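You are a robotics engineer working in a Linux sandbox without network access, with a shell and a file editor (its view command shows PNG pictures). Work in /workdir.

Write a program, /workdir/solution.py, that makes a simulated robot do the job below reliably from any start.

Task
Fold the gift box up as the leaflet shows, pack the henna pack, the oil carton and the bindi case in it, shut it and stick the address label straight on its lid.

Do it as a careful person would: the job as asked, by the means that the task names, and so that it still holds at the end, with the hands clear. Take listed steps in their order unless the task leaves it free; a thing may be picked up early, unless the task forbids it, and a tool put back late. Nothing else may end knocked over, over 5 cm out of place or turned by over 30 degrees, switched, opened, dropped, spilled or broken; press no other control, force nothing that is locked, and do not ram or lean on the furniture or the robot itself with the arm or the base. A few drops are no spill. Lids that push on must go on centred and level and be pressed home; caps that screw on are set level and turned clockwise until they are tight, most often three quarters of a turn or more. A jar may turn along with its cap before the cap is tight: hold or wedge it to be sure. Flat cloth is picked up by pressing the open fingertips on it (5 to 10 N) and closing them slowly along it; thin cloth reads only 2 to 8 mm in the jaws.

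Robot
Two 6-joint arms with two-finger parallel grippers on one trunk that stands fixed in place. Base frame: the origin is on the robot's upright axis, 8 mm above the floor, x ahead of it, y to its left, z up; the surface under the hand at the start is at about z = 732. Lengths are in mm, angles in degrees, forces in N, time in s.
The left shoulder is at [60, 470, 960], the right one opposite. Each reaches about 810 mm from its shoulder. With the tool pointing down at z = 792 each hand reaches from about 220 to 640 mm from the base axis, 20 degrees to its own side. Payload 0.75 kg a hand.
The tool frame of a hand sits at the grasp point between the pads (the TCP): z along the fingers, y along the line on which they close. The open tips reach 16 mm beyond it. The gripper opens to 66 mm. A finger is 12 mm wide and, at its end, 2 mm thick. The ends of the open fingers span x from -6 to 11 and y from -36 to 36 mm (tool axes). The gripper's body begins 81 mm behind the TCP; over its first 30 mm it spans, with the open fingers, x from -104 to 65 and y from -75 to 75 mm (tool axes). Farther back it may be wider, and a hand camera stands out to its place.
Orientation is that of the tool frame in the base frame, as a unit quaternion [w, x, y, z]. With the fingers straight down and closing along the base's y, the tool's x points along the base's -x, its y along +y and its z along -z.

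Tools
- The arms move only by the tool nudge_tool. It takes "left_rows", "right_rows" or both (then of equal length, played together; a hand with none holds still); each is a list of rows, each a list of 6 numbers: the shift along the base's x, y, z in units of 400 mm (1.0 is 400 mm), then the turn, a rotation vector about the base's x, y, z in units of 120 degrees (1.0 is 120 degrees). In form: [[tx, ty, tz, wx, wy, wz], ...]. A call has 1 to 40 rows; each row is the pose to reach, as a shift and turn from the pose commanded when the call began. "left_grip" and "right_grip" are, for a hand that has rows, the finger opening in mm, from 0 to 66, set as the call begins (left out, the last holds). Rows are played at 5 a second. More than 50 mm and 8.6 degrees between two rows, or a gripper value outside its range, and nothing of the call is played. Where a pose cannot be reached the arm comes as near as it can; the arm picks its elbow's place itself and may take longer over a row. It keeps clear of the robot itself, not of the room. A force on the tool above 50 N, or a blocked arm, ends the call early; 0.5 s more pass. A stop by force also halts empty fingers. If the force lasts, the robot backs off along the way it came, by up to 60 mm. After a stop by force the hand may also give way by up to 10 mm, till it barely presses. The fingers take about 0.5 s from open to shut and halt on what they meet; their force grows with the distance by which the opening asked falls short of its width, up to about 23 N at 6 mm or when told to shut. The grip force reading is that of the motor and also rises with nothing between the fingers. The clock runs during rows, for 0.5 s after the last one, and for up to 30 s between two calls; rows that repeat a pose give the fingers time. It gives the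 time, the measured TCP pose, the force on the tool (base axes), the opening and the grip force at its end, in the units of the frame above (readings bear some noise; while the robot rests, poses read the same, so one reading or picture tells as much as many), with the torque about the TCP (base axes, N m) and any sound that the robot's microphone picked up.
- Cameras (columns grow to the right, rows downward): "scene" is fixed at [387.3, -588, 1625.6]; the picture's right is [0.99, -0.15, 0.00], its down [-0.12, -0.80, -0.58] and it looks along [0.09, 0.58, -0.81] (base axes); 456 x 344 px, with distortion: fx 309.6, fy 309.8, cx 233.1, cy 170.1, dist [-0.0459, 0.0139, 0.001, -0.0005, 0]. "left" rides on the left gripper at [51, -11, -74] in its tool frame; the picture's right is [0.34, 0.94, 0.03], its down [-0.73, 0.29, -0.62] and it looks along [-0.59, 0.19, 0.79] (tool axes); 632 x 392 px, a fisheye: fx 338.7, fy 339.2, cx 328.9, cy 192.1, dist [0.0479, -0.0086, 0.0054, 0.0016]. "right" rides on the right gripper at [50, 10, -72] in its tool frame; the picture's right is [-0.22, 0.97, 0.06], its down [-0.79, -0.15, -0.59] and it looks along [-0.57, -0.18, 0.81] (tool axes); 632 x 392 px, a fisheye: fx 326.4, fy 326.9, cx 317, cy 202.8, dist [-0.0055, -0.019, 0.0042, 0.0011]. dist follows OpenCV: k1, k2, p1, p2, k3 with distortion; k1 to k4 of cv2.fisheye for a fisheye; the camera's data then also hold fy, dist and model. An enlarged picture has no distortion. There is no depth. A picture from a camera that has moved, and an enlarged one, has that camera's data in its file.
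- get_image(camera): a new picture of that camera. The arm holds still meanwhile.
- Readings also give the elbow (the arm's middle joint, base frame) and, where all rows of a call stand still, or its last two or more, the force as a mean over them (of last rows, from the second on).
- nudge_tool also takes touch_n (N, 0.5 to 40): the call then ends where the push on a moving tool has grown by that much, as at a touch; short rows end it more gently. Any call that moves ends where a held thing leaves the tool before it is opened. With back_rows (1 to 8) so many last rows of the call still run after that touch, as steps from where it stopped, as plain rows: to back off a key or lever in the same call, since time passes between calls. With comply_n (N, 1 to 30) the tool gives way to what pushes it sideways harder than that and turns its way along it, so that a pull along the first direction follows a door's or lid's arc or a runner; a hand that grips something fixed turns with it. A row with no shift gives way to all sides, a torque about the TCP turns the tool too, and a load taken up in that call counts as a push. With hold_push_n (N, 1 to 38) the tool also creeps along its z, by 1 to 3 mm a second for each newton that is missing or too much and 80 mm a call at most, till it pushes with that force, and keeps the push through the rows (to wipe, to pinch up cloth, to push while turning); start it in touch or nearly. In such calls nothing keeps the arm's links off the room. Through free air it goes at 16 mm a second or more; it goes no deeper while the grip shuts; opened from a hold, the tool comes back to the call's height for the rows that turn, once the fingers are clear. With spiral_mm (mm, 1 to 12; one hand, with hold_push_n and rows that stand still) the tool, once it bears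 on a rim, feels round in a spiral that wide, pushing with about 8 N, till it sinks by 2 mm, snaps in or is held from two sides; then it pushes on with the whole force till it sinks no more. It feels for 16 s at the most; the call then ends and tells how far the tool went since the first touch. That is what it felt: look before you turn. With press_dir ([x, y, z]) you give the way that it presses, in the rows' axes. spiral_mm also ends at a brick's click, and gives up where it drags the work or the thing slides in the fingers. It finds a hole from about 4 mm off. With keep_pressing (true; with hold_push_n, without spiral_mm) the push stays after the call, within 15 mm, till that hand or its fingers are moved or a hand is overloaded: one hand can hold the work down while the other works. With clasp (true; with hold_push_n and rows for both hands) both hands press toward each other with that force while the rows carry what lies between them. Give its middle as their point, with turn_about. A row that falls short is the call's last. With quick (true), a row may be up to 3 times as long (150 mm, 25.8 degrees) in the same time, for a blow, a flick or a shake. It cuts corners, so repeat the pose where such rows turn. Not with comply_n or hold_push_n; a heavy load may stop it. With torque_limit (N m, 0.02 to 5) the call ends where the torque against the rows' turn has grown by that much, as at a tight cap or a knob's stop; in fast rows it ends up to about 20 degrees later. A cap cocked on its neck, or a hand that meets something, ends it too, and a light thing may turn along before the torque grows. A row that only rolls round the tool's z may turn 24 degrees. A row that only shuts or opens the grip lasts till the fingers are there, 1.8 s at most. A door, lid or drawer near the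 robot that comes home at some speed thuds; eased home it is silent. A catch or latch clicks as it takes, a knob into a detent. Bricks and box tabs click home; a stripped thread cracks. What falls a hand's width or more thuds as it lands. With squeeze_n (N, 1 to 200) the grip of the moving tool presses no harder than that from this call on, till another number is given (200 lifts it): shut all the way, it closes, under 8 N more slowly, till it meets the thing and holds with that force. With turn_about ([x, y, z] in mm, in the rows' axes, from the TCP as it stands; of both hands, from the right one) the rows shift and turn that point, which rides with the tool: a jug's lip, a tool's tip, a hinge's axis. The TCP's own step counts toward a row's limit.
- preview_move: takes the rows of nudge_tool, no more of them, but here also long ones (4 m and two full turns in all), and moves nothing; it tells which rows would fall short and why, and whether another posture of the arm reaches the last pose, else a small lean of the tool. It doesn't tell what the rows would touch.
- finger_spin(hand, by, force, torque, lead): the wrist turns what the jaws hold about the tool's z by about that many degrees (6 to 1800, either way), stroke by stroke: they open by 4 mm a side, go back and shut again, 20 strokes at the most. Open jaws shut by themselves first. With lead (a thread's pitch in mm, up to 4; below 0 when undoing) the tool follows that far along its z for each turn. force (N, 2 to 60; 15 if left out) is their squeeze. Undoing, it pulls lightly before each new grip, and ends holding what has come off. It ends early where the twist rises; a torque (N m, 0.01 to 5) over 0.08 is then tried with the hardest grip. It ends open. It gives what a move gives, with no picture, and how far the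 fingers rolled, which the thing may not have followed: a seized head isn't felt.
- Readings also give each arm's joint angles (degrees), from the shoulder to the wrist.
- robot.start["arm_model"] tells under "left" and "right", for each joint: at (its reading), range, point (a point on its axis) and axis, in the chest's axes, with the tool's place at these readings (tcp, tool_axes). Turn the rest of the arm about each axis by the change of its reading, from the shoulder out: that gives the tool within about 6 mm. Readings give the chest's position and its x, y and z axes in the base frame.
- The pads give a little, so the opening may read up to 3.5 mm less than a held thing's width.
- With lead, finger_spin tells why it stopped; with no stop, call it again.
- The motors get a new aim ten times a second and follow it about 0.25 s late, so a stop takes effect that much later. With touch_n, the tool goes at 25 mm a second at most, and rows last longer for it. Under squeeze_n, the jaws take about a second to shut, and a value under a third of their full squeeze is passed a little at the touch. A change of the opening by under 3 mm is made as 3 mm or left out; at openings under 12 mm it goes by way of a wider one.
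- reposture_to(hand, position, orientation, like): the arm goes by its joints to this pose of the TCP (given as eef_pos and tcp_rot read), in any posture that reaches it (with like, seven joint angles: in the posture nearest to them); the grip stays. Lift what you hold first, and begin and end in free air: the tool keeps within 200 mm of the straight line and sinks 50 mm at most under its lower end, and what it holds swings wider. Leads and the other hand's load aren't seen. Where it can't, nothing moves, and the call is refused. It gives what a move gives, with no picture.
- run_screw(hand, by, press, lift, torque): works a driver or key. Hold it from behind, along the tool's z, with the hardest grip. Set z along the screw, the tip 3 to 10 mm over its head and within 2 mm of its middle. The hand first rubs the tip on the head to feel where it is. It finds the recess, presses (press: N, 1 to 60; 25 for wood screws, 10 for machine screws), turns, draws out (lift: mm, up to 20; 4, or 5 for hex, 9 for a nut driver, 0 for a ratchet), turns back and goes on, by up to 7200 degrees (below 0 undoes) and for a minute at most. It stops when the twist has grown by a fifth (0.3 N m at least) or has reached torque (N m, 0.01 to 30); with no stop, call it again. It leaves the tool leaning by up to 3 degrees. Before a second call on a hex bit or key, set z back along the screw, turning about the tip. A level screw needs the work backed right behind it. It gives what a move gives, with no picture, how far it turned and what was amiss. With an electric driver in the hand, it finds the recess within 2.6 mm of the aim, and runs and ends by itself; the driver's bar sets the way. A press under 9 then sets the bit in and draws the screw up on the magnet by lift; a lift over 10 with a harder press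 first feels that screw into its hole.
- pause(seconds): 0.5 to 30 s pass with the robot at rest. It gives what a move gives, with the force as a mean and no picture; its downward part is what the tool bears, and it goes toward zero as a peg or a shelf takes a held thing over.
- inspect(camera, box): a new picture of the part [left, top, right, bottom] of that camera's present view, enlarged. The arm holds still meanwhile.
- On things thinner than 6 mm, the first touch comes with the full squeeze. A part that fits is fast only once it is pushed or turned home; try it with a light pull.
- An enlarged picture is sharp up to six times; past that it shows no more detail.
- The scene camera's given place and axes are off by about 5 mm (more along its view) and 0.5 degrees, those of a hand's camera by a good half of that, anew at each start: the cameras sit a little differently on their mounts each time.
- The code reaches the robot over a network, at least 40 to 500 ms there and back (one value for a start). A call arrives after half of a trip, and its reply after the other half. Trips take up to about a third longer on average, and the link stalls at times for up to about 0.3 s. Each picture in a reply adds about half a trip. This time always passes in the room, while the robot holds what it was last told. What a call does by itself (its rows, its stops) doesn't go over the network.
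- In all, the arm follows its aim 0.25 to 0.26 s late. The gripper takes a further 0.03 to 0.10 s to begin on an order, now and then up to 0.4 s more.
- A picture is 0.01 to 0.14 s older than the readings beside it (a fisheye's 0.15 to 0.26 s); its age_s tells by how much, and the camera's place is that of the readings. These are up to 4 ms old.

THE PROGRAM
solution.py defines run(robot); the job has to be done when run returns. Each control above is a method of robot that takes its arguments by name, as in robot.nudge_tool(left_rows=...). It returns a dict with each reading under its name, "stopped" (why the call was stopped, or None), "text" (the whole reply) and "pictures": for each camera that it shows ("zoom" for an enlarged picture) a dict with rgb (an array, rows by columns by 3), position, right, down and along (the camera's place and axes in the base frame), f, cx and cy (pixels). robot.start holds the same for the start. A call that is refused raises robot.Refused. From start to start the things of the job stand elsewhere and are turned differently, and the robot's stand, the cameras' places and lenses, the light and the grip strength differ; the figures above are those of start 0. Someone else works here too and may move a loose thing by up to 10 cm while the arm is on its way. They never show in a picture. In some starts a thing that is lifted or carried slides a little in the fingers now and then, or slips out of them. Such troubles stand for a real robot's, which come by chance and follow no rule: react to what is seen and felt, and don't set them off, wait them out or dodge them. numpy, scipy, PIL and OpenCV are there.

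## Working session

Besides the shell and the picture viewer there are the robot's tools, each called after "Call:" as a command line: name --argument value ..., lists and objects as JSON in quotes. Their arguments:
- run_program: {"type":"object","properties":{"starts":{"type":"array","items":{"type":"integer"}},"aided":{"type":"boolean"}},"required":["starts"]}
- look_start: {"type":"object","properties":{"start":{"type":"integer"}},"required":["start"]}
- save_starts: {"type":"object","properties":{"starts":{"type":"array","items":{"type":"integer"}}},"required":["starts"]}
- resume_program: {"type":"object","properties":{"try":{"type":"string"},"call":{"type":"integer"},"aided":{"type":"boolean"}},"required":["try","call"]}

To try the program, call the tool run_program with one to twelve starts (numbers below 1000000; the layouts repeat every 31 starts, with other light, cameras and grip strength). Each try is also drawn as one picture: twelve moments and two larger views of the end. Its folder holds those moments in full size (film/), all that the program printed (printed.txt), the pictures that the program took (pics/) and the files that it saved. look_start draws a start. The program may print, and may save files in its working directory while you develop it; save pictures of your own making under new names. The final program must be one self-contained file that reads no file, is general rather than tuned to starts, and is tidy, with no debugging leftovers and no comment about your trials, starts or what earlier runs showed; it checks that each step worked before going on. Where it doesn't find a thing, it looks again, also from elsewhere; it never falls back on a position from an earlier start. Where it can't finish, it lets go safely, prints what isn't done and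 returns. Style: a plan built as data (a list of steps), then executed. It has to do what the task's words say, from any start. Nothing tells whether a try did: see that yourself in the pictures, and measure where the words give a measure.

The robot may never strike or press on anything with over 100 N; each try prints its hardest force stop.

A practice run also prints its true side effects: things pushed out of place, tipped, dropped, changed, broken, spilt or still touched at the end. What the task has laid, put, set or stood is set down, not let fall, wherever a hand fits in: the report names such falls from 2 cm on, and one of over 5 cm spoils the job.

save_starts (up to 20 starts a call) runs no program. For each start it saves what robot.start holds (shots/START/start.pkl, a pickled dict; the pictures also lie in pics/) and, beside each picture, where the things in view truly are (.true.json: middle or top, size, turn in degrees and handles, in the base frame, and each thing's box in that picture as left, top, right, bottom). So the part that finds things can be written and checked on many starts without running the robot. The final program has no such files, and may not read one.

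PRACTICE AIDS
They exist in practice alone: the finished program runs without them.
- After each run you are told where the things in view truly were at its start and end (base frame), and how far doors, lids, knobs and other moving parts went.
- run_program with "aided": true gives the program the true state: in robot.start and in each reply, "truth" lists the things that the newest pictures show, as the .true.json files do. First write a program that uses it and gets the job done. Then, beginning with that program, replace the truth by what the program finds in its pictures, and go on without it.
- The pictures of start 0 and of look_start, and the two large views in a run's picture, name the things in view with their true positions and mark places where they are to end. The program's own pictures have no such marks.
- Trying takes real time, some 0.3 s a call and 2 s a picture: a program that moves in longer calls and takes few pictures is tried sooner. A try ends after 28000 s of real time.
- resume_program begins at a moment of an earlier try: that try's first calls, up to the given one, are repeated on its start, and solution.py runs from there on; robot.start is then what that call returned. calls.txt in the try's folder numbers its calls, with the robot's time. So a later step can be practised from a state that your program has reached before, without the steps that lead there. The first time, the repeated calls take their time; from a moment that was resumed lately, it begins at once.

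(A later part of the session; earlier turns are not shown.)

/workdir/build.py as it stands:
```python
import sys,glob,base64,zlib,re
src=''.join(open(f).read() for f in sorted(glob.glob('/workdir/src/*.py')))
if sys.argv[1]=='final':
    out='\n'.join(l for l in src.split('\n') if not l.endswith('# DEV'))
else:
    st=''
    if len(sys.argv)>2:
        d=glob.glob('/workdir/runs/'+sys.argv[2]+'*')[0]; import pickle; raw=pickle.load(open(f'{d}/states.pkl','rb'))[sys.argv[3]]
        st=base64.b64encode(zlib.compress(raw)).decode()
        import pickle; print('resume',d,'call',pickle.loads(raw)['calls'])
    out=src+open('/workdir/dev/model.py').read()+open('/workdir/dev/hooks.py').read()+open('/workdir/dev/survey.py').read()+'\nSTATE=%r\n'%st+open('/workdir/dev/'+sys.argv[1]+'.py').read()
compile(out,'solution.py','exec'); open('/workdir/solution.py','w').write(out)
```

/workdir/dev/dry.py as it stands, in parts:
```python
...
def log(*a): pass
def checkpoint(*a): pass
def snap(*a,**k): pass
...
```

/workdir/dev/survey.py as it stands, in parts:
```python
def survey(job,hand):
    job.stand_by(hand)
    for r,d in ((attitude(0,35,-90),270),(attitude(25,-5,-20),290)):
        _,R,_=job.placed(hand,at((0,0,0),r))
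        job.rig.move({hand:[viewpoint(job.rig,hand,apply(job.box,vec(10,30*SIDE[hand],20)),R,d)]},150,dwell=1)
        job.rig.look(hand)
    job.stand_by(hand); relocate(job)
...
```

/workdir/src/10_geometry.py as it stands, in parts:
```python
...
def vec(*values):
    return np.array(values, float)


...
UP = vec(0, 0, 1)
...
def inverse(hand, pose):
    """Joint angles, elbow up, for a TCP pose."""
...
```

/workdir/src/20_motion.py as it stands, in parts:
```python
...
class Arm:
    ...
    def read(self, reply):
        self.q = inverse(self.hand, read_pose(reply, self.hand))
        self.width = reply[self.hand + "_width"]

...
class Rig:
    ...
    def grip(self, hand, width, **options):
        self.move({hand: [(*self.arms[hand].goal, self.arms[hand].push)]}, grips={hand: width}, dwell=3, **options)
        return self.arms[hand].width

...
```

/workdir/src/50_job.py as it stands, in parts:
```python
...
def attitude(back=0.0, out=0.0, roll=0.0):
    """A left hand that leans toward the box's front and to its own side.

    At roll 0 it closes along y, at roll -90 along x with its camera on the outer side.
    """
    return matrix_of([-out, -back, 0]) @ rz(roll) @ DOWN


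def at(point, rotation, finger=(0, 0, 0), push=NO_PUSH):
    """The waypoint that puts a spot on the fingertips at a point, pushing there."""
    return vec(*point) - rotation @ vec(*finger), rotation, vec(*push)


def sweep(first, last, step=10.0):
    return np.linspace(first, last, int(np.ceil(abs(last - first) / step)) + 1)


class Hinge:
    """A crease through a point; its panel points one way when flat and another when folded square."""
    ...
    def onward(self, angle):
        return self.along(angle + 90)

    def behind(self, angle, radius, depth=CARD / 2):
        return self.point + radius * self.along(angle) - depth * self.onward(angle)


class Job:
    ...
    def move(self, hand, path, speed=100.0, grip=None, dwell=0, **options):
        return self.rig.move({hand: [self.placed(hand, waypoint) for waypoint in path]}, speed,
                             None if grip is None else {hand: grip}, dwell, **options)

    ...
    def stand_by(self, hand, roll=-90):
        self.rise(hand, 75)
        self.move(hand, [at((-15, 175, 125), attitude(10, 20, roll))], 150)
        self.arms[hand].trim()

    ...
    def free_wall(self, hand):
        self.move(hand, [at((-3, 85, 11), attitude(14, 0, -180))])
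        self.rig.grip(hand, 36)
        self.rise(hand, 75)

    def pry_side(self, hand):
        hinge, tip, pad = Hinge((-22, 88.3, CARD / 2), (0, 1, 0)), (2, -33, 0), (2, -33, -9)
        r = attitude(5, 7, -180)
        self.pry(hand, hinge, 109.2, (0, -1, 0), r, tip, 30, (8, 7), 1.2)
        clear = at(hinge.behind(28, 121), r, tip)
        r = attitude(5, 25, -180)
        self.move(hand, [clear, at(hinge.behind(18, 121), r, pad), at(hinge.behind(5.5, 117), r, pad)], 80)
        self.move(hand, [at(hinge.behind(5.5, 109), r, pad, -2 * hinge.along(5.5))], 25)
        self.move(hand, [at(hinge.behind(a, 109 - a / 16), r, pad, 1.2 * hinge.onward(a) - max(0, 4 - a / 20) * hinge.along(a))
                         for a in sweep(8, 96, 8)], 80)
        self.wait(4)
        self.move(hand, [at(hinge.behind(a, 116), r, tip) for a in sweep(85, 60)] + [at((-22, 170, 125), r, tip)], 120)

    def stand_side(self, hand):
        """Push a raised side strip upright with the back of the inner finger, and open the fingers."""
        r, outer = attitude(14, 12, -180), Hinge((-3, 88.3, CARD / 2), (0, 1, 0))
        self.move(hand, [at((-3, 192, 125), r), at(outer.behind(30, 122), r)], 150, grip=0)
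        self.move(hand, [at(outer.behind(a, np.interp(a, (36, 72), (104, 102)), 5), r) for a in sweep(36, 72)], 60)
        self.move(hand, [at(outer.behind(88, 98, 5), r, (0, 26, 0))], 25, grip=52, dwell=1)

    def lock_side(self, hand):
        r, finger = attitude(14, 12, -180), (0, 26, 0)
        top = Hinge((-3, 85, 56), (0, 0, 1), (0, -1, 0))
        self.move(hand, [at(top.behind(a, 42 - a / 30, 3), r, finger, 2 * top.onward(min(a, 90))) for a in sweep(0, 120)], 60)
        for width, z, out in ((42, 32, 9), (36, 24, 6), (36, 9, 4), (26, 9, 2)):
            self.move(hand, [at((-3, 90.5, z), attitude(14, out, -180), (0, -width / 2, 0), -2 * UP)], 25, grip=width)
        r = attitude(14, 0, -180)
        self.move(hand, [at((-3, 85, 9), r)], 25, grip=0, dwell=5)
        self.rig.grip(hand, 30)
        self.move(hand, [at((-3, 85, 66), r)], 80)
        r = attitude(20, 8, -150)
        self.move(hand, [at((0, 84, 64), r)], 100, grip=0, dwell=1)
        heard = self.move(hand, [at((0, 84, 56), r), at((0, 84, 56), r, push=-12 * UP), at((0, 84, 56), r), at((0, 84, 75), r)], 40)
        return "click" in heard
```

```bash
cd /workdir && cat dev/lib.py && python3 - <<'E'
exec(open('/workdir/dev/lib.py').read())
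exec(open('/workdir/src/50_job.py').read())
s=pickle.load(open('shots/1/start.pkl','rb'))
m=s['arm_model']['left']
print({k:(v['range'] if isinstance(v,dict) else None) for k,v in m.items()} if isinstance(m,dict) else m)
for y in (-80,-35,30):
  for back,out,roll in ((5,7,-180),(5,25,-180),(0,25,-180),(5,25,-160),(5,18,-180),(-5,25,-180),(14,12,-180)):
    r=attitude(back,out,roll); p=vec(358,y+170,742+15)
    print(y,back,out,roll,inverse('left',(p-16*r[:,2],r)).round(0))
E
```

```text
import glob,pickle,sys,json
for _f in sorted(glob.glob('/workdir/src/*.py')): exec(compile(open(_f).read(),_f,'exec'))
np.set_printoptions(suppress=True,precision=2,linewidth=220)
def log(*a): print(*a)
def views(run):
    out=[]
    for d in pickle.load(open(glob.glob('/workdir/runs/'+run+'*')[0]+'/views.pkl','rb')):
        v=View(dict(d['lens'],rgb=cv2.imdecode(d['png'],1)),d['pose']); v.d=d; out.append(v)
    return out
def save(name,im): cv2.imwrite('/workdir/pics/'+name+'.png',np.ascontiguousarray(im[...,::-1]) if im.ndim==3 else im)
def scatter(sets,w=330,h=260,title=''):
    im=np.full((h,w,3),255,np.uint8); al=np.vstack([np.c_[x,y] for x,y in sets]); lo,hi=al.min(0),al.max(0); hi=hi+1e-6
    f=lambda p:(int(15+(p[0]-lo[0])/(hi[0]-lo[0])*(w-30)),int(h-15-(p[1]-lo[1])/(hi[1]-lo[1])*(h-30)))
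    cv2.line(im,f((lo[0],0)),f((hi[0],0)),(200,200,200)); cv2.line(im,f((0,lo[1])),f((0,hi[1])),(200,200,200))
    for (x,y),c in zip(sets,[(255,0,0),(0,0,255),(0,160,0),(200,120,0)]):
        for p in zip(x,y): cv2.circle(im,f(p),2,c,-1)
    cv2.putText(im,'%s x %.1f..%.1f y %.1f..%.1f'%(title,lo[0],hi[0],lo[1],hi[1]),(3,12),0,.4,(0,0,0)); return im
exec(open('/workdir/dev/survey.py').read())
def overlay(v,box,A,col=(0,255,0),im=None,k=1):
    im=cv2.resize(v.rgb,None,fx=k,fy=k,interpolation=cv2.INTER_CUBIC) if im is None else im
    for n,p in panel_poses(A).items():
        for z in (0,3):
            pts=apply(compose(box,p),edge_points(PANELS[n][3],3,2,0)[0]+z*UP); c=apply(invert(v.pose),pts); u=v.pixels(c)[c[:,2]>5]
            for x,y in (u+.5)*k-.5:
                if 0<=x<im.shape[1]-1 and 0<=y<im.shape[0]-1: im[int(round(y)),int(round(x))]=col
    return im
{'at': None, 'range': None, 'point': None, 'axis': None, 'slides': None, 'tcp': None, 'tool_axes': None}
-80 5 7 -180 [  52.   36.   95.    1.   40. -129.]
-80 5 25 -180 [  46.   32.  108.   38.   22. -167.]
-80 0 25 -180 [  44.   34.  105.   38.   29. -168.]
-80 5 25 -160 [  46.   32.  108.   38.   22. -147.]
-80 5 18 -180 [  48.   33.  104.   18.   28. -146.]
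-80 -5 25 -180 [  42.   35.  101.   39.   36. -168.]
-80 14 12 -180 [  54.   32.  105.  -10.   25. -118.]
-35 5 7 -180 [  48.   31.  104.    2.   36. -133.]
-35 5 25 -180 [ 41.  28. 116.  46.  21. 180.]
-35 0 25 -180 [  39.   30.  112.   44.   28. -178.]
-35 5 25 -160 [  41.   28.  116.   46.   21. -160.]
-35 5 18 -180 [  44.   29.  112.   23.   25. -156.]
-35 -5 25 -180 [  38.   32.  109.   42.   35. -177.]
-35 14 12 -180 [  50.   28.  113.   -8.   20. -123.]
30 5 7 -180 [  41.   26.  116.    4.   30. -142.]
30 5 25 -180 [ 33.  24. 125.  56.  22. 161.]
30 0 25 -180 [ 31.  26. 121.  49.  29. 168.]
30 5 25 -160 [  33.   24.  125.   56.   22. -179.]
30 5 18 -180 [  36.   24.  122.   31.   22. -172.]
30 -5 25 -180 [ 30.  28. 118.  45.  35. 172.]
30 14 12 -180 [  43.   23.  124.   -2.   14. -135.]
```

```bash
cd /workdir && sed -i 's/r = attitude(5, 25, -180)/r = attitude(5, 18, -178)/' src/50_job.py && python3 dev/dry.py e3 041 ears3 2>&1 | grep 'joint\|hands\|card\|jump'; python3 build.py e3 041 ears3; python3 -c "
import pickle
print(pickle.load(open('/workdir/shots/1/start.pkl','rb'))['arm_model']['left']['range'])"
```

```text
  _m/lock_side L hands 8 rail/rail 3
resume /workdir/runs/041_start1 call 201
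[[-175.0, 175.0], [-104.0, 70.0], [0.0, 0.0], [2.0, 178.0], [-175.0, 175.0], [-105.0, 126.0], [-175.0, 175.0]]
```

Call:
resume_program --try "041_start1" --call 201 --aided true

```text
start 1: the program ran to its end; ended at 616 s after 54 calls; force stops 0; side effects: none; picture: runs/045_start1/film.png
truly, at the start (base frame, mm): gift box middle [384.0, 35.0, 745.0], turned -93.0 degrees; henna pack middle [612.0, 349.0, 759.0], turned 135.0 degrees; gift box inside top [388.0, 34.0, 746.0], turned -93.0 degrees; oil carton middle [575.0, 295.0, 761.0], turned 101.0 degrees; bindi case middle [511.0, 272.0, 759.0], turned 57.0 degrees; address label middle [411.0, -401.0, 818.0], turned -70.0 degrees; gift box left inner wall middle [394.0, 208.0, 745.0], turned to -0.0 degrees (shut 90.0, open 0.0); gift box left wall top middle [392.0, 179.0, 745.0], turned to -0.0 degrees (shut 90.0, open 0.0); gift box left outer wall middle [390.0, 149.0, 745.0], turned to -0.0 degrees (shut 90.0, open 0.0); gift box left front ear middle [313.0, 146.0, 745.0], turned to -0.0 degrees (shut 90.0, open 0.0); gift box right front ear middle [301.0, -68.0, 745.0], turned to -0.0 degrees (shut 90.0, open 0.0); gift box left back ear middle [466.0, 137.0, 745.0], turned to 0.0 degrees (shut 90.0, open 0.0); gift box right outer wall middle [377.0, -80.0, 745.0], turned to -0.0 degrees (shut 90.0, open 0.0); gift box right wall top middle [376.0, -110.0, 745.0], turned to -0.0 degrees (shut 90.0, open 0.0); gift box front wall middle [306.0, 39.0, 745.0], turned to 0.0 degrees (shut 90.0, open 0.0); gift box right inner wall middle [374.0, -139.0, 745.0], turned to -0.0 degrees (shut 90.0, open 0.0)
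truly, at the end (base frame, mm): gift box middle [380.0, -39.0, 745.0], turned -89.0 degrees; henna pack middle [612.0, 349.0, 759.0], turned 135.0 degrees; gift box inside top [384.0, -39.0, 746.0], turned -89.0 degrees; oil carton middle [575.0, 295.0, 761.0], turned 101.0 degrees; bindi case middle [511.0, 272.0, 759.0], turned 57.0 degrees; address label middle [411.0, -401.0, 818.0], turned -70.0 degrees; gift box left wall top middle [378.0, 82.0, 789.0], turned to 56.3 degrees (shut 90.0, open 0.0); gift box left inner wall middle [378.0, 59.0, 807.0], turned to 38.6 degrees (shut 90.0, open 0.0); gift box left lid wing middle [432.0, 58.0, 848.0], turned to -1.2 degrees (shut 90.0, open 0.0); gift box right lid wing middle [438.0, -134.0, 848.0], turned to -9.9 degrees (shut 90.0, open 0.0); gift box right wall top middle [381.0, -125.0, 797.0], turned to 93.0 degrees (shut 90.0, open 0.0); gift box left outer wall middle [378.0, 66.0, 765.0], turned to 50.6 degrees (shut 90.0, open 0.0); gift box right outer wall middle [381.0, -128.0, 771.0], turned to 89.5 degrees (shut 90.0, open 0.0); gift box right front ear middle [352.0, -125.0, 770.0], turned to 89.4 degrees (shut 90.0, open 0.0); gift box left front ear middle [349.0, 46.0, 770.0], turned to 88.8 degrees (shut 90.0, open 0.0); gift box right inner wall middle [381.0, -121.0, 772.0], turned to 86.2 degrees (shut 90.0, open 0.0)
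truly, parts that move: gift box left inner wall turns from 90 (shut) to 0 (open) degrees: -0 at the start, -2 to 74 on the way, 38.6 at the end; gift box left wall top turns from 90 (shut) to 0 (open) degrees: -0 at the start, -0 to 99.3 on the way, 56.3 at the end; gift box left outer wall turns from 90 (shut) to 0 (open) degrees: -0 at the start, -0 to 90.5 on the way, 50.6 at the end; gift box left front ear turns from 90 (shut) to 0 (open) degrees: -0 at the start, -0 to 100.3 on the way, 88.8 at the end; gift box right front ear turns from 90 (shut) to 0 (open) degrees: -0 at the start, -0 to 89.5 on the way, 89.4 at the end; gift box left back ear turns from 90 (shut) to 0 (open) degrees: 0 at the start, 0 to 90 on the way, 86.5 at the end; gift box right outer wall turns from 90 (shut) to 0 (open) degrees: -0 at the start, -0 to 90.4 on the way, 89.5 at the end; gift box right wall top turns from 90 (shut) to 0 (open) degrees: -0 at the start, -0 to 95.5 on the way, 93 at the end
END box[380, -39, 745] y1 t0 F=89? B=89? lid=1? Lfe=89 Lbe=86? Lo=51 Lt=56 Li=39 Lw=-1 Rfe=89 Rbe=89? Ro=90 Rt=93 Ri=86 Rw=-10
```

```bash
cd /workdir && ./L 045 80 190 | grep -v '|  $'
```

```text
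runs/045_start1
10:49
#202 R [-12 -72 75] e[-0.4 0.8 -0.3] F[3 3 -3] w50 | box[388,36,745] y-3 t0 F=88 B=88 lid=1 Lfe=99 Lbe=86 Lw=-1 Rfe=89 Rbe=89 Ro=90 Rt=95 Ri=84 Rw=-10 
#205 R [-3 -85 12] e[-1.4 0.3 -0.1] F[-0 1 2] w8 | box[387,34,745] Rt=94 Ri=86 
#206 R [-3 -85 12] e[0.1 -0 0 ] F[3 5 -4] w8 | box[381,-37,745] y0 
#207 R [-3 -85 8] e[0.3 -0.4 3.9] F[-2 -1 30] w8 | box[380,-37,745] y1 
#209 L [-5 161 123] e[0 -0.8 -0.8] F[-6 3 1] w0 | box[381,-37,745] 
#211 L [-118 19 156] e[0.3 0.4 -0.2] F[-2 7 -1] w0 | y0 Rfe=90 
  relocate [380.52 -36.9  744.69] 0.4
== checkpoint held call 213 t 526 cpu 0 box[381, -37, 745] y0 t0 F=88 B=88 lid=1 Lfe=99? Lbe=86? Lw=-1 Rfe=90? Rbe=89? Ro=90 Rt=94 Ri=86 Rw=-10
  set [-0.46  1.53  0.53]
#217 L [-24 151 60] e[-1.3 -3.5 1.4] F[0 4 -1] w66 | y1 Lo=15 Lt=19 Li=15 
  miss [-1.13 -3.6   1.03]
#218 L [-23 171 14] e[-1.5 0.8 -1.2] F[1 -1 2] w66 | Lt=3 Li=-1 
#219 L [-23 163 14] e[-0.8 5.1 -1.7] F[-5 10 6] w66 | y0 Li=-2 
#220 L [-23 45 107] e[-0.4 0.1 1.5] F[-4 6 1] w66 | Lt=42 Li=13 
#222 L [-23 139 135] e[0.3 -0.8 0.4] F[4 -4 -1] w66 | box[381,-38,745] Lt=19 Li=3 
== checkpoint raised2 call 222 t 553 cpu 0 box[381, -38, 745] y0 t0 F=88 B=88 lid=1 Lfe=99? Lbe=86? Lt=19 Li=3 Lw=-1 Rfe=90? Rbe=89? Ro=90 Rt=94 Ri=86 Rw=-10
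#223 L [-3 195 61] e[-0.4 0.8 -0.7] F[1 -1 2] w0 | B=89 Lo=39 
#224 L [-3 125 97] e[0.7 1.5 -0.9] F[-3 5 1] w0 | Lo=58 Lt=24 Li=5 
#225 L [-2 122 94] e[0.6 1.3 -0.2] F[-4 4 1] w52 | Lbe=87 Lo=70 Lt=29 Li=7 
#226 L [-2 76 34] e[0.3 -1.8 2.9] F[1 -2 6] w52 | F=89 Lfe=100 Lbe=89 Lo=88 Lt=90 Li=24 
#227 L [-3 70 35] e[0.5 1.8 -0.8] F[-3 5 2] w42 | Lfe=92 Lo=90 Lt=92 Li=30 
#228 L [-3 73 26] e[1.4 0.5 1.5] F[-2 6 6] w34 | Lbe=90 Lt=99 Li=38 
#229 L [-3 73 10] e[1.8 0.4 1 ] F[-3 5 4] w34 GAP 6 rail/rail | Li=51 
#230 L [-3 78 9] e[1.7 -1.1 1 ] F[-1 3 2] w27 GAP 7 rail/rail | Lfe=91 Li=59 
#231 L [-3 85 9] e[1.5 -6.6 5.7] F[2 -2 -2] w22 GAP 7 rail/rail | box[381,-38,747] t2 Lfe=89 Lbe=89 Lo=89 Lt=89 Li=74 Rt=95 
#232 L [-3 85 9] e[1.2 -5.6 5.9] F[0 -2 -3] w30 GAP 8 rail/rail | box[381,-38,746] t1 Lo=88 Lt=88 Li=73 
#233 L [-3 85 66] e[-1.9 -2.1 0.7] F[0 1 -2] w30 | box[381,-38,745] t0 Lbe=87 Lo=64 Lt=63 Li=42 Rt=94 
#234 L [-0 84 64] e[0.5 -0 1.3] F[4 -5 -1] w0 | Lbe=86 Lo=51 Lt=66 Li=43 
#235 L [-0 84 75] e[-0.9 -1.1 -0 ] F[0 0 -3] w0 | Lt=58 Li=40 
False
#237 L [-15 175 125] e[1 -0.4 1.2] F[3 -4 -2] w0 | Lt=56 Li=39 
#238 R [-3 -85 11] e[-0.2 -0 -0.9] F[-1 -0 -4] w8 | box[380,-39,747] y1 
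#239 R [-3 -85 11] e[1.5 1.2 1.7] F[0 2 -3] w36 | box[380,-39,745] Rt=93 
#246 L [-118 19 156] e[-0.5 0.4 0.2] F[0 7 0] w0 | Rfe=89 
  relocate [379.75 -39.22 744.69] 0.9
  relocate [379.75 -39.22 744.69] 0.9
== checkpoint sides call 254 t 616 cpu 1 box[380, -39, 745] y1 t0 F=89? B=89? lid=1? Lfe=89 Lbe=86 Lo=51 Lt=56 Li=39 Lw=-1 Rfe=89? Rbe=89? Ro=90 Rt=93 Ri=86 Rw=-10
  snap 1 done box[380, -39, 745] y1 t0 F=89? B=89? lid=1? Lfe=89 Lbe=86? Lo=51 Lt=56 Li=39 Lw=-1 Rfe=89 Rbe=89? Ro=90 Rt=93 Ri=86 Rw=-10
```

```bash
cd /workdir && ./L 036 40 190 | tail -22; echo; ./L 035 14 190 | tail -14
```

```text
runs/036_start1
10:49
#169 R [-3 -85 70] e[-0.1 0.1 -0.8] F[-1 0 -4] w30 | box[387,37,745] y-3 t0 F=90 B=87 lid=2 Lfe=74 Lbe=77 Rfe=90 Rbe=89 Ro=90 Rt=76 Ri=103 Rw=-10 
#170 R [-0 -84 64] e[-2.2 1.3 -0.1] F[3 6 -2] w0 | Rt=77 Ri=102 
#171 R [-0 -84 57] e[-2.9 -0.3 -1 ] F[-4 -3 10] w0 | Rbe=90 Rt=81 Ri=98 ['heard: click']
#172 R [-0 -84 57] e[-2.9 -0.3 -1 ] F[-2 -1 14] w0 |  
#173 R [-0 -84 57] e[-2.7 -0.8 -1 ] F[-2 -3 18] w0 | Lfe=73 Rfe=89 Rbe=89 
#174 R [-0 -84 57] e[-2.7 -0.8 -1 ] F[-1 -3 23] w0 | Rt=82 
#175 R [-0 -84 57] e[-2.6 -0.7 -1.1] F[0 2 30] w0 | Ri=97 
  snap 1 press box[387, 37, 745] y-3 t0 F=90? B=87? lid=2? Lfe=73 Lbe=77 Rfe=89 Rbe=89 Ro=90 Rt=82 Ri=97 Rw=-10
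#177 R [-0 -84 80] e[-1.9 0.1 -1.1] F[0 0 -3] w0 |  
#178 L [-1 56 75] e[-0.1 0.3 -0.1] F[4 -2 -3] w13 | box[388,36,745] t1 Lbe=76 
#179 L [-15 175 125] e[-0.9 0.4 0.1] F[2 -1 -2] w13 | B=88 
#180 R [-15 -175 125] e[0.1 1.2 0.7] F[3 4 -1] w0 | t0 
#181 R [-23 -170 111] e[-1.6 0.4 -2.3] F[0 1 1] w0 |  
#183 R [-135 -7 142] e[0.5 0.3 0.2] F[-1 -8 0] w0 | lid=1 
#185 R [-15 -175 125] e[-0.4 0.3 0.8] F[3 4 -1] w0 |  
  relocate [387.6   36.28 744.69] -2.8
== checkpoint side call 185 t 442 cpu 0 box[388, 36, 745] y-3 t0 F=90? B=88? lid=1? Lfe=73 Lbe=76 Rfe=89 Rbe=89? Ro=90 Rt=82 Ri=97 Rw=-10
#186 L [-23 1 77] e[-0 1.2 -1.4] F[-2 3 2] w13 |  
  snap 2 in box[388, 36, 745] y-3 t0 F=90 B=88 lid=1 Lfe=73 Lbe=76 Rfe=89 Rbe=89? Ro=90 Rt=82 Ri=97 Rw=-10?

10:49
#157 R [-3 -73 24] e[-0.2 1.8 1.4] F[-2 -5 4] w36 | box[387,37,745] y-3 t0 F=89 B=87 lid=2 Lfe=74 Lbe=78 Rfe=90 Rbe=90 Ro=90 Rt=99 Ri=41 Rw=-10  
#158 R [-3 -73 9] e[1.2 2.9 3 ] F[1 2 4] w36 | Ri=50  
#159 R [-3 -76 9] e[0.8 2.8 2 ] F[2 8 -3] w28 | Ri=59  
#160 R [-3 -80 9] e[1.4 2.3 2.8] F[-1 0 0] w20 | box[388,37,745] Lo=2 Rfe=89 Rbe=89 Ro=89 Rt=82 Ri=84 stopped in row 1 (right hand): the held thing left the tool; the commanded pose is now t
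#161 L [-1 56 49] e[1 1.9 -1.1] F[2 1 21] w11 R [-3 -80 9] e[1.3 2.2 2.4] F[1 2 5] w20 | box[387,37,744] F=90 Lfe=75  
#162 R [-3 -83 9] e[1.3 2.5 2.4] F[0 -1 4] w14 | box[387,37,745] Lfe=74 Rt=72 Ri=101 stopped in row 1 (right hand): the held thing left the tool; the commanded pose is now the measured one [
#163 L [-1 56 49] e[0.9 1.9 -1 ] F[3 -1 21] w11 R [-3 -83 9] e[1.3 2.5 2.4] F[-1 -4 2] w14 | box[387,37,744] Lfe=75  
#164 R [-3 -85 9] e[1.3 2.7 2.1] F[4 8 -3] w8 | box[387,37,745] Lfe=74 Rfe=90 Rbe=90 Ro=90 Rt=70 Ri=110  
26.6
  snap 2 pinch box[387, 37, 745] y-3 t0 F=90? B=87? lid=2? Lfe=74 Lbe=78 Rfe=90 Rbe=90 Ro=90 Rt=70 Ri=110 Rw=-10?
#167 R [-3 -85 9] e[1.4 2.5 2.4] F[0 1 14] w8 | Lbe=77  
#168 R [-3 -85 9] e[-1.4 -3.2 -5.4] F[0 1 12] w30 | Rt=74 Ri=105  
  snap 4 open box[387, 37, 745] y-3 t0 F=90? B=87? lid=2? Lfe=74 Lbe=77 Rfe=90 Rbe=89 Ro=90 Rt=75 Ri=104 Rw=-10?
```

```bash
cd /workdir && python3 - <<'E'
s=open('src/50_job.py').read()
s=s.replace("((42, 32, 9), (36, 24, 6), (36, 9, 4), (26, 9, 2)):","((42, 32, 9), (36, 24, 6), (36, 9, 4), (28, 9, 3), (20, 9, 2), (14, 9, 2), (8, 9, 2), (0, 9, 2)):")
s=s.replace("(0, -width / 2, 0), -2 * UP)], 25, grip=width)","(0, -max(width, 9) / 2, 0), -2 * UP)], 25, grip=width, dwell=1)")
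s=s.replace("""        self.move(hand, [at((-3, 85, 9), r)], 25, grip=0, dwell=5)
""","")
open('src/50_job.py','w').write(s)
E
cat > dev/e3.py <<'E'
def experiment(job):
    job.stand_side('left'); log(job.lock_side('left'))
    job.stand_by('left'); job.free_wall('right'); job.stand_by('right'); survey(job,'left'); survey(job,'right');  checkpoint('sides'); snap('done')
E
python3 dev/dry.py e3 045 raised2 2>&1 | grep -v wide;  python3 build.py e3 045 raised2
```

```text
  _m/lock_side L hands 5 rail/rail 3
  _m/lock_side L hands 8 rail/rail 0
resume /workdir/runs/045_start1 call 222
```

Call:
resume_program --try "045_start1" --call 222 --aided true

```text
start 1: the program ran to its end; ended at 623 s after 37 calls; force stops 0; side effects: none; picture: runs/046_start1/film.png
truly, at the start (base frame, mm): gift box middle [384.0, 35.0, 745.0], turned -93.0 degrees; henna pack middle [612.0, 349.0, 759.0], turned 135.0 degrees; gift box inside top [388.0, 34.0, 746.0], turned -93.0 degrees; oil carton middle [575.0, 295.0, 761.0], turned 101.0 degrees; bindi case middle [511.0, 272.0, 759.0], turned 57.0 degrees; address label middle [411.0, -401.0, 818.0], turned -70.0 degrees; gift box left inner wall middle [394.0, 208.0, 745.0], turned to -0.0 degrees (shut 90.0, open 0.0); gift box left wall top middle [392.0, 179.0, 745.0], turned to -0.0 degrees (shut 90.0, open 0.0); gift box left outer wall middle [390.0, 149.0, 745.0], turned to -0.0 degrees (shut 90.0, open 0.0); gift box left front ear middle [313.0, 146.0, 745.0], turned to -0.0 degrees (shut 90.0, open 0.0); gift box right front ear middle [301.0, -68.0, 745.0], turned to -0.0 degrees (shut 90.0, open 0.0); gift box left back ear middle [466.0, 137.0, 745.0], turned to 0.0 degrees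 (shut 90.0, open 0.0); gift box right outer wall middle [377.0, -80.0, 745.0], turned to -0.0 degrees (shut 90.0, open 0.0); gift box right wall top middle [376.0, -110.0, 745.0], turned to -0.0 degrees (shut 90.0, open 0.0); gift box front wall middle [306.0, 39.0, 745.0], turned to 0.0 degrees (shut 90.0, open 0.0); gift box right inner wall middle [374.0, -139.0, 745.0], turned to -0.0 degrees (shut 90.0, open 0.0)
truly, at the end (base frame, mm): gift box middle [381.0, -39.0, 745.0], turned -89.0 degrees; henna pack middle [612.0, 349.0, 759.0], turned 135.0 degrees; gift box inside top [385.0, -39.0, 746.0], turned -89.0 degrees; oil carton middle [575.0, 295.0, 761.0], turned 101.0 degrees; bindi case middle [511.0, 272.0, 759.0], turned 57.0 degrees; address label middle [411.0, -401.0, 818.0], turned -70.0 degrees; gift box left lid wing middle [433.0, 58.0, 848.0], turned to -1.2 degrees (shut 90.0, open 0.0); gift box right lid wing middle [439.0, -134.0, 848.0], turned to -9.9 degrees (shut 90.0, open 0.0); gift box left wall top middle [380.0, 46.0, 799.0], turned to 70.3 degrees (shut 90.0, open 0.0); gift box right wall top middle [383.0, -124.0, 797.0], turned to 93.3 degrees (shut 90.0, open 0.0); gift box right outer wall middle [383.0, -128.0, 771.0], turned to 89.5 degrees (shut 90.0, open 0.0); gift box left outer wall middle [380.0, 49.0, 771.0], turned to 89.7 degrees (shut 90.0, open 0.0); gift box right front ear middle [353.0, -125.0, 770.0], turned to 89.4 degrees (shut 90.0, open 0.0); gift box left front ear middle [350.0, 45.0, 770.0], turned to 89.5 degrees (shut 90.0, open 0.0); gift box left inner wall middle [380.0, 42.0, 774.0], turned to 106.8 degrees (shut 90.0, open 0.0); gift box right inner wall middle [383.0, -121.0, 772.0], turned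 to 85.9 degrees (shut 90.0, open 0.0)
truly, parts that move: gift box left inner wall turns from 90 (shut) to 0 (open) degrees: -0 at the start, -2 to 108.5 on the way, 106.8 at the end; gift box left wall top turns from 90 (shut) to 0 (open) degrees: -0 at the start, -0 to 99.2 on the way, 70.3 at the end; gift box left outer wall turns from 90 (shut) to 0 (open) degrees: -0 at the start, -0 to 90.5 on the way, 89.7 at the end; gift box left front ear turns from 90 (shut) to 0 (open) degrees: -0 at the start, -0 to 100.9 on the way, 89.5 at the end; gift box right front ear turns from 90 (shut) to 0 (open) degrees: -0 at the start, -0 to 89.4 on the way, 89.4 at the end; gift box left back ear turns from 90 (shut) to 0 (open) degrees: 0 at the start, 0 to 90 on the way, 89.5 at the end; gift box right outer wall turns from 90 (shut) to 0 (open) degrees: -0 at the start, -0 to 90.1 on the way, 89.5 at the end; gift box right wall top turns from 90 (shut) to 0 (open) degrees: -0 at the start, -0 to 95.5 on the way, 93.3 at the end
END box[381, -39, 745] y1 t0 F=89? B=89? lid=2? Lfe=90 Lbe=90? Lo=90 Lt=70 Li=107 Lw=-1 Rfe=89 Rbe=89? Ro=90 Rt=93 Ri=86 Rw=-10
```

```bash
cd /workdir && ./L 046 80 170 | grep -v '|  $'
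```

```text
runs/046_start1
10:53
#223 L [-3 195 61] e[-1.1 0 -0.5] F[1 -1 2] w0 | box[381,-38,745] y0 t0 F=88 B=89 lid=1 Lfe=99 Lbe=86 Lo=39 Lt=19 Li=3 Lw=-1 Rfe=90 Rbe=89 Ro=90 Rt=94 Ri=86 Rw=-10 
#224 L [-3 125 97] e[0.8 2.3 -0.6] F[-2 5 -0] w0 | Lo=58 Lt=22 Li=4 
#225 L [-2 122 94] e[0.7 0.8 -0.1] F[-3 5 2] w52 | Lbe=87 Lo=70 Lt=29 Li=7 
#226 L [-2 76 34] e[0.4 -2.1 2.9] F[1 -1 5] w52 | F=89 Lfe=101 Lbe=89 Lo=87 Lt=89 Li=26 
#227 L [-3 70 35] e[1 2.4 -0.7] F[-2 5 2] w42 | Lfe=93 Lo=88 Lt=92 Li=31 
#228 L [-3 73 26] e[1.5 0.7 1.5] F[-2 6 6] w34 | Lfe=92 Lbe=90 Lo=90 Lt=99 Li=38 
#229 L [-3 73 10] e[0.3 -0.8 0.3] F[-2 5 3] w36 GAP 5 rail/rail | Li=50 
#230 L [-3 77 10] e[0.6 -0.3 -0.2] F[-2 2 0] w27 GAP 7 rail/rail | Lfe=89 Lbe=89 Lo=89 Lt=98 Li=60 ['stopped in row 2 (left hand): the held thing left the tool; the comma
#231 L [-3 77 10] e[0.6 -0.1 -0.7] F[2 -1 2] w27 R [-4 -83 8] e[1 -1.1 -0.7] F[2 2 28] w8 | Li=61 
#232 L [-3 81 9] e[0.1 -3.1 -0.7] F[2 -3 2] w24 | Lt=94 Li=68 
#233 L [-3 84 9] e[-0.2 -3.4 0.9] F[4 -8 -3] w19 | Lt=80 Li=88 
#234 L [-3 86 9] e[-0.3 -3.4 1.2] F[2 -6 -0] w13 | Lt=72 Li=102 
#235 L [-3 86 9] e[-0.3 -2.9 1 ] F[2 -4 -2] w12 | Lo=90 Lt=71 Li=104 
#236 L [-3 86 9] e[0.2 -3.1 1 ] F[1 -2 -1] w30 | Lfe=90 Lbe=90 Lt=70 Li=108 
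#237 L [-3 85 66] e[1 -1 -0.6] F[0 1 -2] w30 | box[380,-38,745] 
False
#241 L [-15 175 125] e[0.3 -0.9 1 ] F[4 -4 -0] w0 | Lt=71 
#242 R [-3 -85 11] e[1.4 0.3 0.7] F[1 1 -4] w8 | box[381,-38,750] y1 Lt=70 
#243 R [-3 -85 11] e[2 1.5 1.3] F[1 1 -3] w36 | box[381,-39,745] lid=2 Rt=93 
#246 R [-15 -175 125] e[0.6 -0.1 1.2] F[4 4 -1] w36 | Li=107 
#250 L [-118 19 156] e[-0.1 -0.5 -0.4] F[-1 8 -1] w0 | Rfe=89 
  relocate [381.33 -39.3  744.69] 1.0
  relocate [381.33 -39.3  744.69] 1.0
== checkpoint sides call 258 t 622 cpu 1 box[381, -39, 745] y1 t0 F=89? B=89? lid=2? Lfe=90 Lbe=90 Lo=90 Lt=70 Li=107 Lw=-1 Rfe=89? Rbe=89? Ro=90 Rt=93 Ri=86 Rw=-10
  snap 1 done box[381, -39, 745] y1 t0 F=89? B=89? lid=2? Lfe=90 Lbe=90? Lo=90 Lt=70 Li=107 Lw=-1 Rfe=89 Rbe=89? Ro=90 Rt=93 Ri=86 Rw=-10
```

```bash
cd /workdir && ./L 046 80 170 | grep '#23[89]\|#240'; python3 - <<'E'
s=open('src/50_job.py').read()
s=s.replace("""        self.move(hand, [at((-3, 85, 11), attitude(14, 0, -180))])
""","""        self.rig.move({hand: [(*self.arms[hand].tip, -5 * UP)]})
""")
a=s.index("        r = attitude(20, 8, -150)")
s=s[:a]+'''
    def click_side(self, hand):
        """Press the top of a rolled wall till its tab clicks home."""
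        r, heard = attitude(20, 8, -150), ""
        self.move(hand, [at((0, 83, 66), r)], 100, grip=0, dwell=1)
        for force in (12, 20, 28, 36):
            heard = self.move(hand, [at((0, 83, 57), r, push=-force * UP)], 40, dwell=1)
            if "click" in heard:
                break
        self.move(hand, [at((0, 83, 57), r), at((0, 83, 75), r)], 60)
        return "click" in heard
'''
open('src/50_job.py','w').write(s)
E
cat > dev/e3.py <<'E'
def experiment(job):
    log(job.click_side('left'))
    job.stand_by('left'); job.free_wall('right'); job.stand_by('right'); survey(job,'left'); survey(job,'right');  checkpoint('sides'); snap('done')
E
python3 build.py e3 046 237
```

```text
#238 L [-0 84 64] e[0.3 -0.6 0.4] F[4 -5 -2] w0 |  
#239 L [-0 84 75] e[0.1 -1 -1 ] F[0 1 -3] w0 |  
#240 L [-0 84 75] e[0.1 -1 -0.6] F[-0 1 -3] w0 |  
resume /workdir/runs/046_start1 call 237
```

Call:
resume_program --try "046_start1" --call 237 --aided true

```text
start 1: the program ran to its end; ended at 629 s after 26 calls; force stops 0; side effects: none; picture: runs/047_start1/film.png
truly, at the start (base frame, mm): gift box middle [384.0, 35.0, 745.0], turned -93.0 degrees; henna pack middle [612.0, 349.0, 759.0], turned 135.0 degrees; gift box inside top [388.0, 34.0, 746.0], turned -93.0 degrees; oil carton middle [575.0, 295.0, 761.0], turned 101.0 degrees; bindi case middle [511.0, 272.0, 759.0], turned 57.0 degrees; address label middle [411.0, -401.0, 818.0], turned -70.0 degrees; gift box left inner wall middle [394.0, 208.0, 745.0], turned to -0.0 degrees (shut 90.0, open 0.0); gift box left wall top middle [392.0, 179.0, 745.0], turned to -0.0 degrees (shut 90.0, open 0.0); gift box left outer wall middle [390.0, 149.0, 745.0], turned to -0.0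 degrees (shut 90.0, open 0.0); gift box left front ear middle [313.0, 146.0, 745.0], turned to -0.0 degrees (shut 90.0, open 0.0); gift box right front ear middle [301.0, -68.0, 745.0], turned to -0.0 degrees (shut 90.0, open 0.0); gift box left back ear middle [466.0, 137.0, 745.0], turned to 0.0 degrees (shut 90.0, open 0.0); gift box right outer wall middle [377.0, -80.0, 745.0], turned to -0.0 degrees (shut 90.0, open 0.0); gift box right wall top middle [376.0, -110.0, 745.0], turned to -0.0 degrees (shut 90.0, open 0.0); gift box front wall middle [306.0, 39.0, 745.0], turned to 0.0 degrees (shut 90.0, open 0.0); gift box right inner wall middle [374.0, -139.0, 745.0], turned to -0.0 degrees (shut 90.0, open 0.0)
truly, at the end (base frame, mm): gift box middle [381.0, -38.0, 745.0], turned -90.0 degrees; henna pack middle [612.0, 349.0, 759.0], turned 135.0 degrees; gift box inside top [385.0, -38.0, 746.0], turned -90.0 degrees; oil carton middle [575.0, 295.0, 761.0], turned 101.0 degrees; bindi case middle [511.0, 272.0, 759.0], turned 57.0 degrees; address label middle [411.0, -401.0, 818.0], turned -70.0 degrees; gift box left wall top middle [381.0, 82.0, 789.0], turned to 54.6 degrees (shut 90.0, open 0.0); gift box left lid wing middle [434.0, 58.0, 848.0], turned to -1.2 degrees (shut 90.0, open 0.0); gift box right lid wing middle [438.0, -134.0, 848.0], turned to -9.9 degrees (shut 90.0, open 0.0); gift box left inner wall middle [381.0, 56.0, 798.0], turned to 62.9 degrees (shut 90.0, open 0.0); gift box right wall top middle [382.0, -123.0, 797.0], turned to 92.9 degrees (shut 90.0, open 0.0); gift box left outer wall middle [381.0, 67.0, 765.0], turned to 51.4 degrees (shut 90.0, open 0.0); gift box right outer wall middle [382.0, -127.0, 771.0],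 turned to 89.5 degrees (shut 90.0, open 0.0); gift box left front ear middle [351.0, 47.0, 770.0], turned to 89.3 degrees (shut 90.0, open 0.0); gift box right front ear middle [352.0, -123.0, 770.0], turned to 89.4 degrees (shut 90.0, open 0.0); gift box right inner wall middle [382.0, -119.0, 772.0], turned to 86.3 degrees (shut 90.0, open 0.0)
truly, parts that move: gift box left inner wall turns from 90 (shut) to 0 (open) degrees: -0 at the start, -0 to 108.5 on the way, 62.9 at the end; gift box left wall top turns from 90 (shut) to 0 (open) degrees: -0 at the start, -0 to 99.2 on the way, 54.6 at the end; gift box left outer wall turns from 90 (shut) to 0 (open) degrees: -0 at the start, -0 to 90.5 on the way, 51.4 at the end; gift box left front ear turns from 90 (shut) to 0 (open) degrees: -0 at the start, -0 to 100.9 on the way, 89.3 at the end; gift box right front ear turns from 90 (shut) to 0 (open) degrees: -0 at the start, -0 to 89.6 on the way, 89.4 at the end; gift box left back ear turns from 90 (shut) to 0 (open) degrees: 0 at the start, 0 to 90 on the way, 86.5 at the end; gift box right outer wall turns from 90 (shut) to 0 (open) degrees: -0 at the start, -0 to 90.1 on the way, 89.5 at the end; gift box right wall top turns from 90 (shut) to 0 (open) degrees: -0 at the start, -0 to 94.5 on the way, 92.9 at the end
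END box[381, -38, 745] y0 t0 F=89? B=89? lid=1? Lfe=89 Lbe=86? Lo=51 Lt=55 Li=63 Lw=-1 Rfe=89 Rbe=89? Ro=90 Rt=93 Ri=86 Rw=-10
```

```bash
cd /workdir && ./L 047 80 170 | head -12
```

```text
runs/047_start1
10:55
#238 L [-0 83 66] e[0.8 -0.4 -0.1] F[5 -6 -2] w0 | box[380,-38,745] y0 t0 F=89 B=89 lid=1 Lfe=90 Lbe=90 Lo=90 Lt=70 Li=108 Lw=-1 Rfe=90 Rbe=90 Ro=90 Rt=94 Ri=86 Rw=-10 
#239 L [-0 83 57] e[-0.7 1 2 ] F[-2 3 19] w0 |  
#240 L [-0 83 57] e[-0.6 1 2 ] F[-0 3 24] w0 |  
#241 L [-0 83 57] e[-0.5 1.1 1.9] F[-0 3 32] w0 | Li=107 
#242 L [-0 83 57] e[-0.4 1.1 1.8] F[0 1 38] w0 |  
#243 L [-0 83 75] e[-0.5 -1.2 0.6] F[-0 1 -3] w0 | Lfe=89 Lo=52 Lt=55 Li=63 
False
#244 L [-0 83 75] e[-0.6 -1 0.6] F[-0 0 -3] w0 |  
#245 L [-15 175 125] e[-0.4 -1.6 1.3] F[4 -6 -1] w0 |  
#246 R [-3 -85 5] e[0.2 0.3 -0.1] F[1 2 -3] w8 | box[381,-38,745] 
```

```bash
cd /workdir && python3 - <<'E'
import pickle,glob
for run,h,a,b in (('035','right',156,169),('045','left',228,233),('046','left',228,237)):
    for r in pickle.load(open(glob.glob('runs/'+run+'*')[0]+'/rec.pkl','rb')):
        if a<=r['call']<=b: o=r['o']; print(run,r['call'],o['clock'],o[h+'_width'],o[h+'_gripper_force'],o[h+'_contact_force'],o[h+'_ft_torque'])
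E
sed -n 156,170p runs/035_start1/calls.txt | cut -c1-150
```

```text
035 157 392.2 35.7 0.2 [-2.6, -4.7, 4.1] [0.02, 0.02, 0.02]
035 158 393.6 35.7 0.6 [1.1, 2.1, 3.7] [0.0, 0.06, 0.03]
035 159 395.1 28.1 0.7 [3.1, 7.7, -3.1] [0.0, 0.03, -0.07]
035 160 397.0 19.9 2.4 [-0.5, 0.1, 0.1] [0.06, 0.05, 0.1]
035 161 398.6 19.9 2.6 [0.9, 2.2, 4.7] [0.08, -0.06, -0.02]
035 162 400.3 14.3 3.1 [0.1, -1.2, 3.8] [-0.02, -0.01, 0.01]
035 163 401.9 14.3 3.3 [-1.8, -3.6, 2.0] [0.12, -0.09, 0.03]
035 164 403.9 8.4 26.6 [4.4, 7.3, -2.6] [-0.07, -0.02, 0.09]
035 167 406.6 8.4 26.0 [0.6, 1.4, 13.9] [0.09, -0.03, -0.01]
035 168 408.4 30.0 0.0 [0.5, 1.3, 11.5] [0.08, 0.01, 0.07]
045 228 565.0 34.2 1.0 [-1.8, 6.4, 5.9] [-0.03, 0.03, -0.01]
045 229 566.6 34.4 0.9 [-2.7, 5.1, 4.0] [-0.05, -0.07, -0.07]
045 230 567.8 26.9 7.4 [-0.9, 2.7, 1.9] [-0.27, -0.07, 0.06]
045 231 570.2 21.8 27.7 [1.9, -2.2, -1.9] [-0.53, 0.07, -0.12]
045 232 571.8 30.0 1.0 [0.2, -1.9, -3.1] [-0.09, 0.01, 0.01]
045 233 573.4 29.6 0.1 [0.3, 0.9, -1.8] [-0.04, -0.05, 0.02]
046 228 565.2 34.0 0.8 [-1.7, 5.5, 5.6] [-0.06, 0.04, -0.08]
046 229 567.2 35.7 3.7 [-1.7, 5.2, 2.9] [0.1, 0.0, 0.03]
046 230 569.1 27.1 2.3 [-2.0, 2.2, 0.2] [0.03, -0.07, 0.04]
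046 231 570.9 26.9 1.4 [2.0, -0.8, 1.9] [-0.1, -0.09, 0.09]
046 232 572.1 23.9 32.4 [2.3, -2.9, 2.5] [-0.81, 0.13, -0.31]
046 233 573.4 18.9 14.4 [4.4, -8.1, -2.7] [-0.07, 0.07, 0.16]
046 234 574.7 13.2 32.8 [2.5, -5.9, -0.5] [-0.4, -0.11, 0.04]
046 235 575.9 12.2 33.0 [2.4, -3.8, -1.9] [-0.41, -0.09, 0.07]
046 236 578.2 30.4 0.0 [0.9, -1.5, -0.7] [0.08, 0.03, -0.01]
046 237 579.8 30.4 0.1 [0.0, 0.7, -2.1] [-0.07, 0.01, 0.05]
156 391.0 s nudge_tool
157 392.2 s nudge_tool
158 393.6 s nudge_tool
159 395.1 s nudge_tool
160 397.0 s nudge_tool
161 398.6 s nudge_tool
162 400.3 s nudge_tool
163 401.9 s nudge_tool
164 403.9 s nudge_tool
165 404.2 s get_image
166 404.6 s get_image
167 406.6 s nudge_tool
168 408.4 s nudge_tool
169 408.6 s get_image
170 409.1 s get_image
```

```bash
cd /workdir && python3 - <<'E'
s=open('src/50_job.py').read()
a=s.index("    def lock_side"); b=s.index("    def click_side")
s=s[:a]+'''    def roll_side(self, hand):
        """Roll the strip's end over the ears and get the wall between the fingers."""
        r, finger = attitude(14, 12, -180), (0, 26, 0)
        top = Hinge((-3, 85, 56), (0, 0, 1), (0, -1, 0))
        self.move(hand, [at(top.behind(a, 42 - a / 30, 3), r, finger, 2 * top.onward(min(a, 90))) for a in sweep(0, 120)], 60)
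        for width, z, out in ((42, 32, 9), (36, 24, 6)):
            self.move(hand, [at((-3, 90.5, z), attitude(14, out, -180), (0, -width / 2, 0), -2 * UP)], 25, grip=width)

    def pinch_side(self, hand):
        """Pinch the wall at its foot; leaning inward, the closing finger lifts the tab over the floor."""
        self.move(hand, [at((-3, 90.5, 9), attitude(14, 0, -180), (0, -18, 0), -2 * UP)], 25)
        for lean, width in ((-4, 30), (-7, 26), (-9, 26)):
            r = attitude(14, lean, -180)
            self.move(hand, [at((-3, 91, 9.5), r, (0, -width / 2, 0))], 25, grip=width, dwell=1)
            self.move(hand, [at((-3, 85, 9.5), r)], 15, grip=0, dwell=2)
            if self.arms[hand].width < 10:
                break
        self.rig.grip(hand, 30)
        self.move(hand, [at((-3, 85, 66), attitude(14, 0, -180))], 80)

'''+s[b:]
s=s.replace("for force in (12, 20, 28, 36):","for force in (8, 16, 26):")
open('src/50_job.py','w').write(s)
E
cat > dev/e3.py <<'E'
def experiment(job):
    job.stand_side('left'); job.roll_side('left'); job.free_wall('right'); job.stand_by('right'); checkpoint('rolled'); job.pinch_side('left');  log(job.click_side('left'))
    job.stand_by('left');  survey(job,'left'); survey(job,'right');  checkpoint('sides'); snap('done')
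E
python3 dev/dry.py e3 045 raised2 2>&1 | grep -v wide;  python3 build.py e3 045 raised2
```

```text
  _m/free_wall R hands 8 rail/rail 0
resume /workdir/runs/045_start1 call 222
```

Call:
resume_program --try "045_start1" --call 222 --aided true

```text
start 1: the program ran to its end; ended at 610 s after 29 calls; force stops 0; side effects: bk box left side is still touched; bk box left inner is still touched; picture: runs/048_start1/film.png
truly, at the start (base frame, mm): gift box middle [384.0, 35.0, 745.0], turned -93.0 degrees; henna pack middle [612.0, 349.0, 759.0], turned 135.0 degrees; gift box inside top [388.0, 34.0, 746.0], turned -93.0 degrees; oil carton middle [575.0, 295.0, 761.0], turned 101.0 degrees; bindi case middle [511.0, 272.0, 759.0], turned 57.0 degrees; address label middle [411.0, -401.0, 818.0], turned -70.0 degrees; gift box left inner wall middle [394.0, 208.0, 745.0], turned to -0.0 degrees (shut 90.0, open 0.0); gift box left wall top middle [392.0, 179.0, 745.0], turned to -0.0 degrees (shut 90.0, open 0.0); gift box left outer wall middle [390.0, 149.0, 745.0], turned to -0.0 degrees (shut 90.0, open 0.0); gift box left front ear middle [313.0, 146.0, 745.0], turned to -0.0 degrees (shut 90.0, open 0.0); gift box right front ear middle [301.0, -68.0, 745.0], turned to -0.0 degrees (shut 90.0, open 0.0); gift box left back ear middle [466.0, 137.0, 745.0], turned to 0.0 degrees (shut 90.0, open 0.0); gift box right outer wall middle [377.0, -80.0, 745.0], turned to -0.0 degrees (shut 90.0, open 0.0); gift box right wall top middle [376.0, -110.0, 745.0], turned to -0.0 degrees (shut 90.0, open 0.0); gift box front wall middle [306.0, 39.0, 745.0], turned to 0.0 degrees (shut 90.0, open 0.0); gift box right inner wall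 middle [374.0, -139.0, 745.0], turned to -0.0 degrees (shut 90.0, open 0.0)
truly, at the end (base frame, mm): gift box middle [449.0, 135.0, 860.0], turned 2.0 degrees; henna pack middle [612.0, 349.0, 759.0], turned 135.0 degrees; gift box inside top [449.0, 139.0, 860.0], turned 2.0 degrees; oil carton middle [575.0, 295.0, 761.0], turned 101.0 degrees; bindi case middle [511.0, 272.0, 759.0], turned 57.0 degrees; address label middle [411.0, -401.0, 818.0], turned -70.0 degrees; gift box left inner wall middle [364.0, 147.0, 872.0], turned to 108.3 degrees (shut 90.0, open 0.0); gift box left outer wall middle [358.0, 146.0, 869.0], turned to 89.9 degrees (shut 90.0, open 0.0); gift box left wall top middle [357.0, 160.0, 893.0], turned to 71.9 degrees (shut 90.0, open 0.0); gift box left back ear middle [363.0, 171.0, 853.0], turned to 89.5 degrees (shut 90.0, open 0.0); gift box left lid wing middle [341.0, 229.0, 906.0], turned to -1.2 degrees (shut 90.0, open 0.0); gift box front wall middle [442.0, 104.0, 909.0], turned to 88.6 degrees (shut 90.0, open 0.0); gift box back wall middle [448.0, 194.0, 857.0], turned to 88.7 degrees (shut 90.0, open 0.0); gift box lid middle [435.0, 232.0, 921.0], turned to 1.9 degrees (shut 90.0, open 0.0); gift box right inner wall middle [525.0, 152.0, 896.0], turned to 86.3 degrees (shut 90.0, open 0.0); gift box right wall top middle [525.0, 165.0, 919.0], turned to 93.0 degrees (shut 90.0, open 0.0)
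truly, parts that move: gift box left inner wall turns from 90 (shut) to 0 (open) degrees: -0 at the start, -0 to 109.5 on the way, 108.3 at the end; gift box left wall top turns from 90 (shut) to 0 (open) degrees: -0 at the start, -0 to 99 on the way, 71.9 at the end; gift box left outer wall turns from 90 (shut) to 0 (open) degrees: -0 at the start, -0 to 90.4 on the way, 89.9 at the end; gift box left front ear turns from 90 (shut) to 0 (open) degrees: -0 at the start, -0 to 100.7 on the way, 89.5 at the end; gift box right front ear turns from 90 (shut) to 0 (open) degrees: -0 at the start, -0 to 89.5 on the way, 89.4 at the end; gift box left back ear turns from 90 (shut) to 0 (open) degrees: 0 at the start, 0 to 89.8 on the way, 89.5 at the end; gift box right outer wall turns from 90 (shut) to 0 (open) degrees: -0 at the start, -0 to 90 on the way, 89.5 at the end; gift box right wall top turns from 90 (shut) to 0 (open) degrees: -0 at the start, -0 to 94.5 on the way, 93 at the end
ailed: the right hand cannot reach along its path

END box[450, 136, 860] y92 t32 F=89 B=89 lid=2 Lfe=90 Lbe=90 Lo=90 Lt=72 Li=108 Lw=-1 Rfe=89? Rbe=89? Ro=90? Rt=93? Ri=86 Rw=-10?
```

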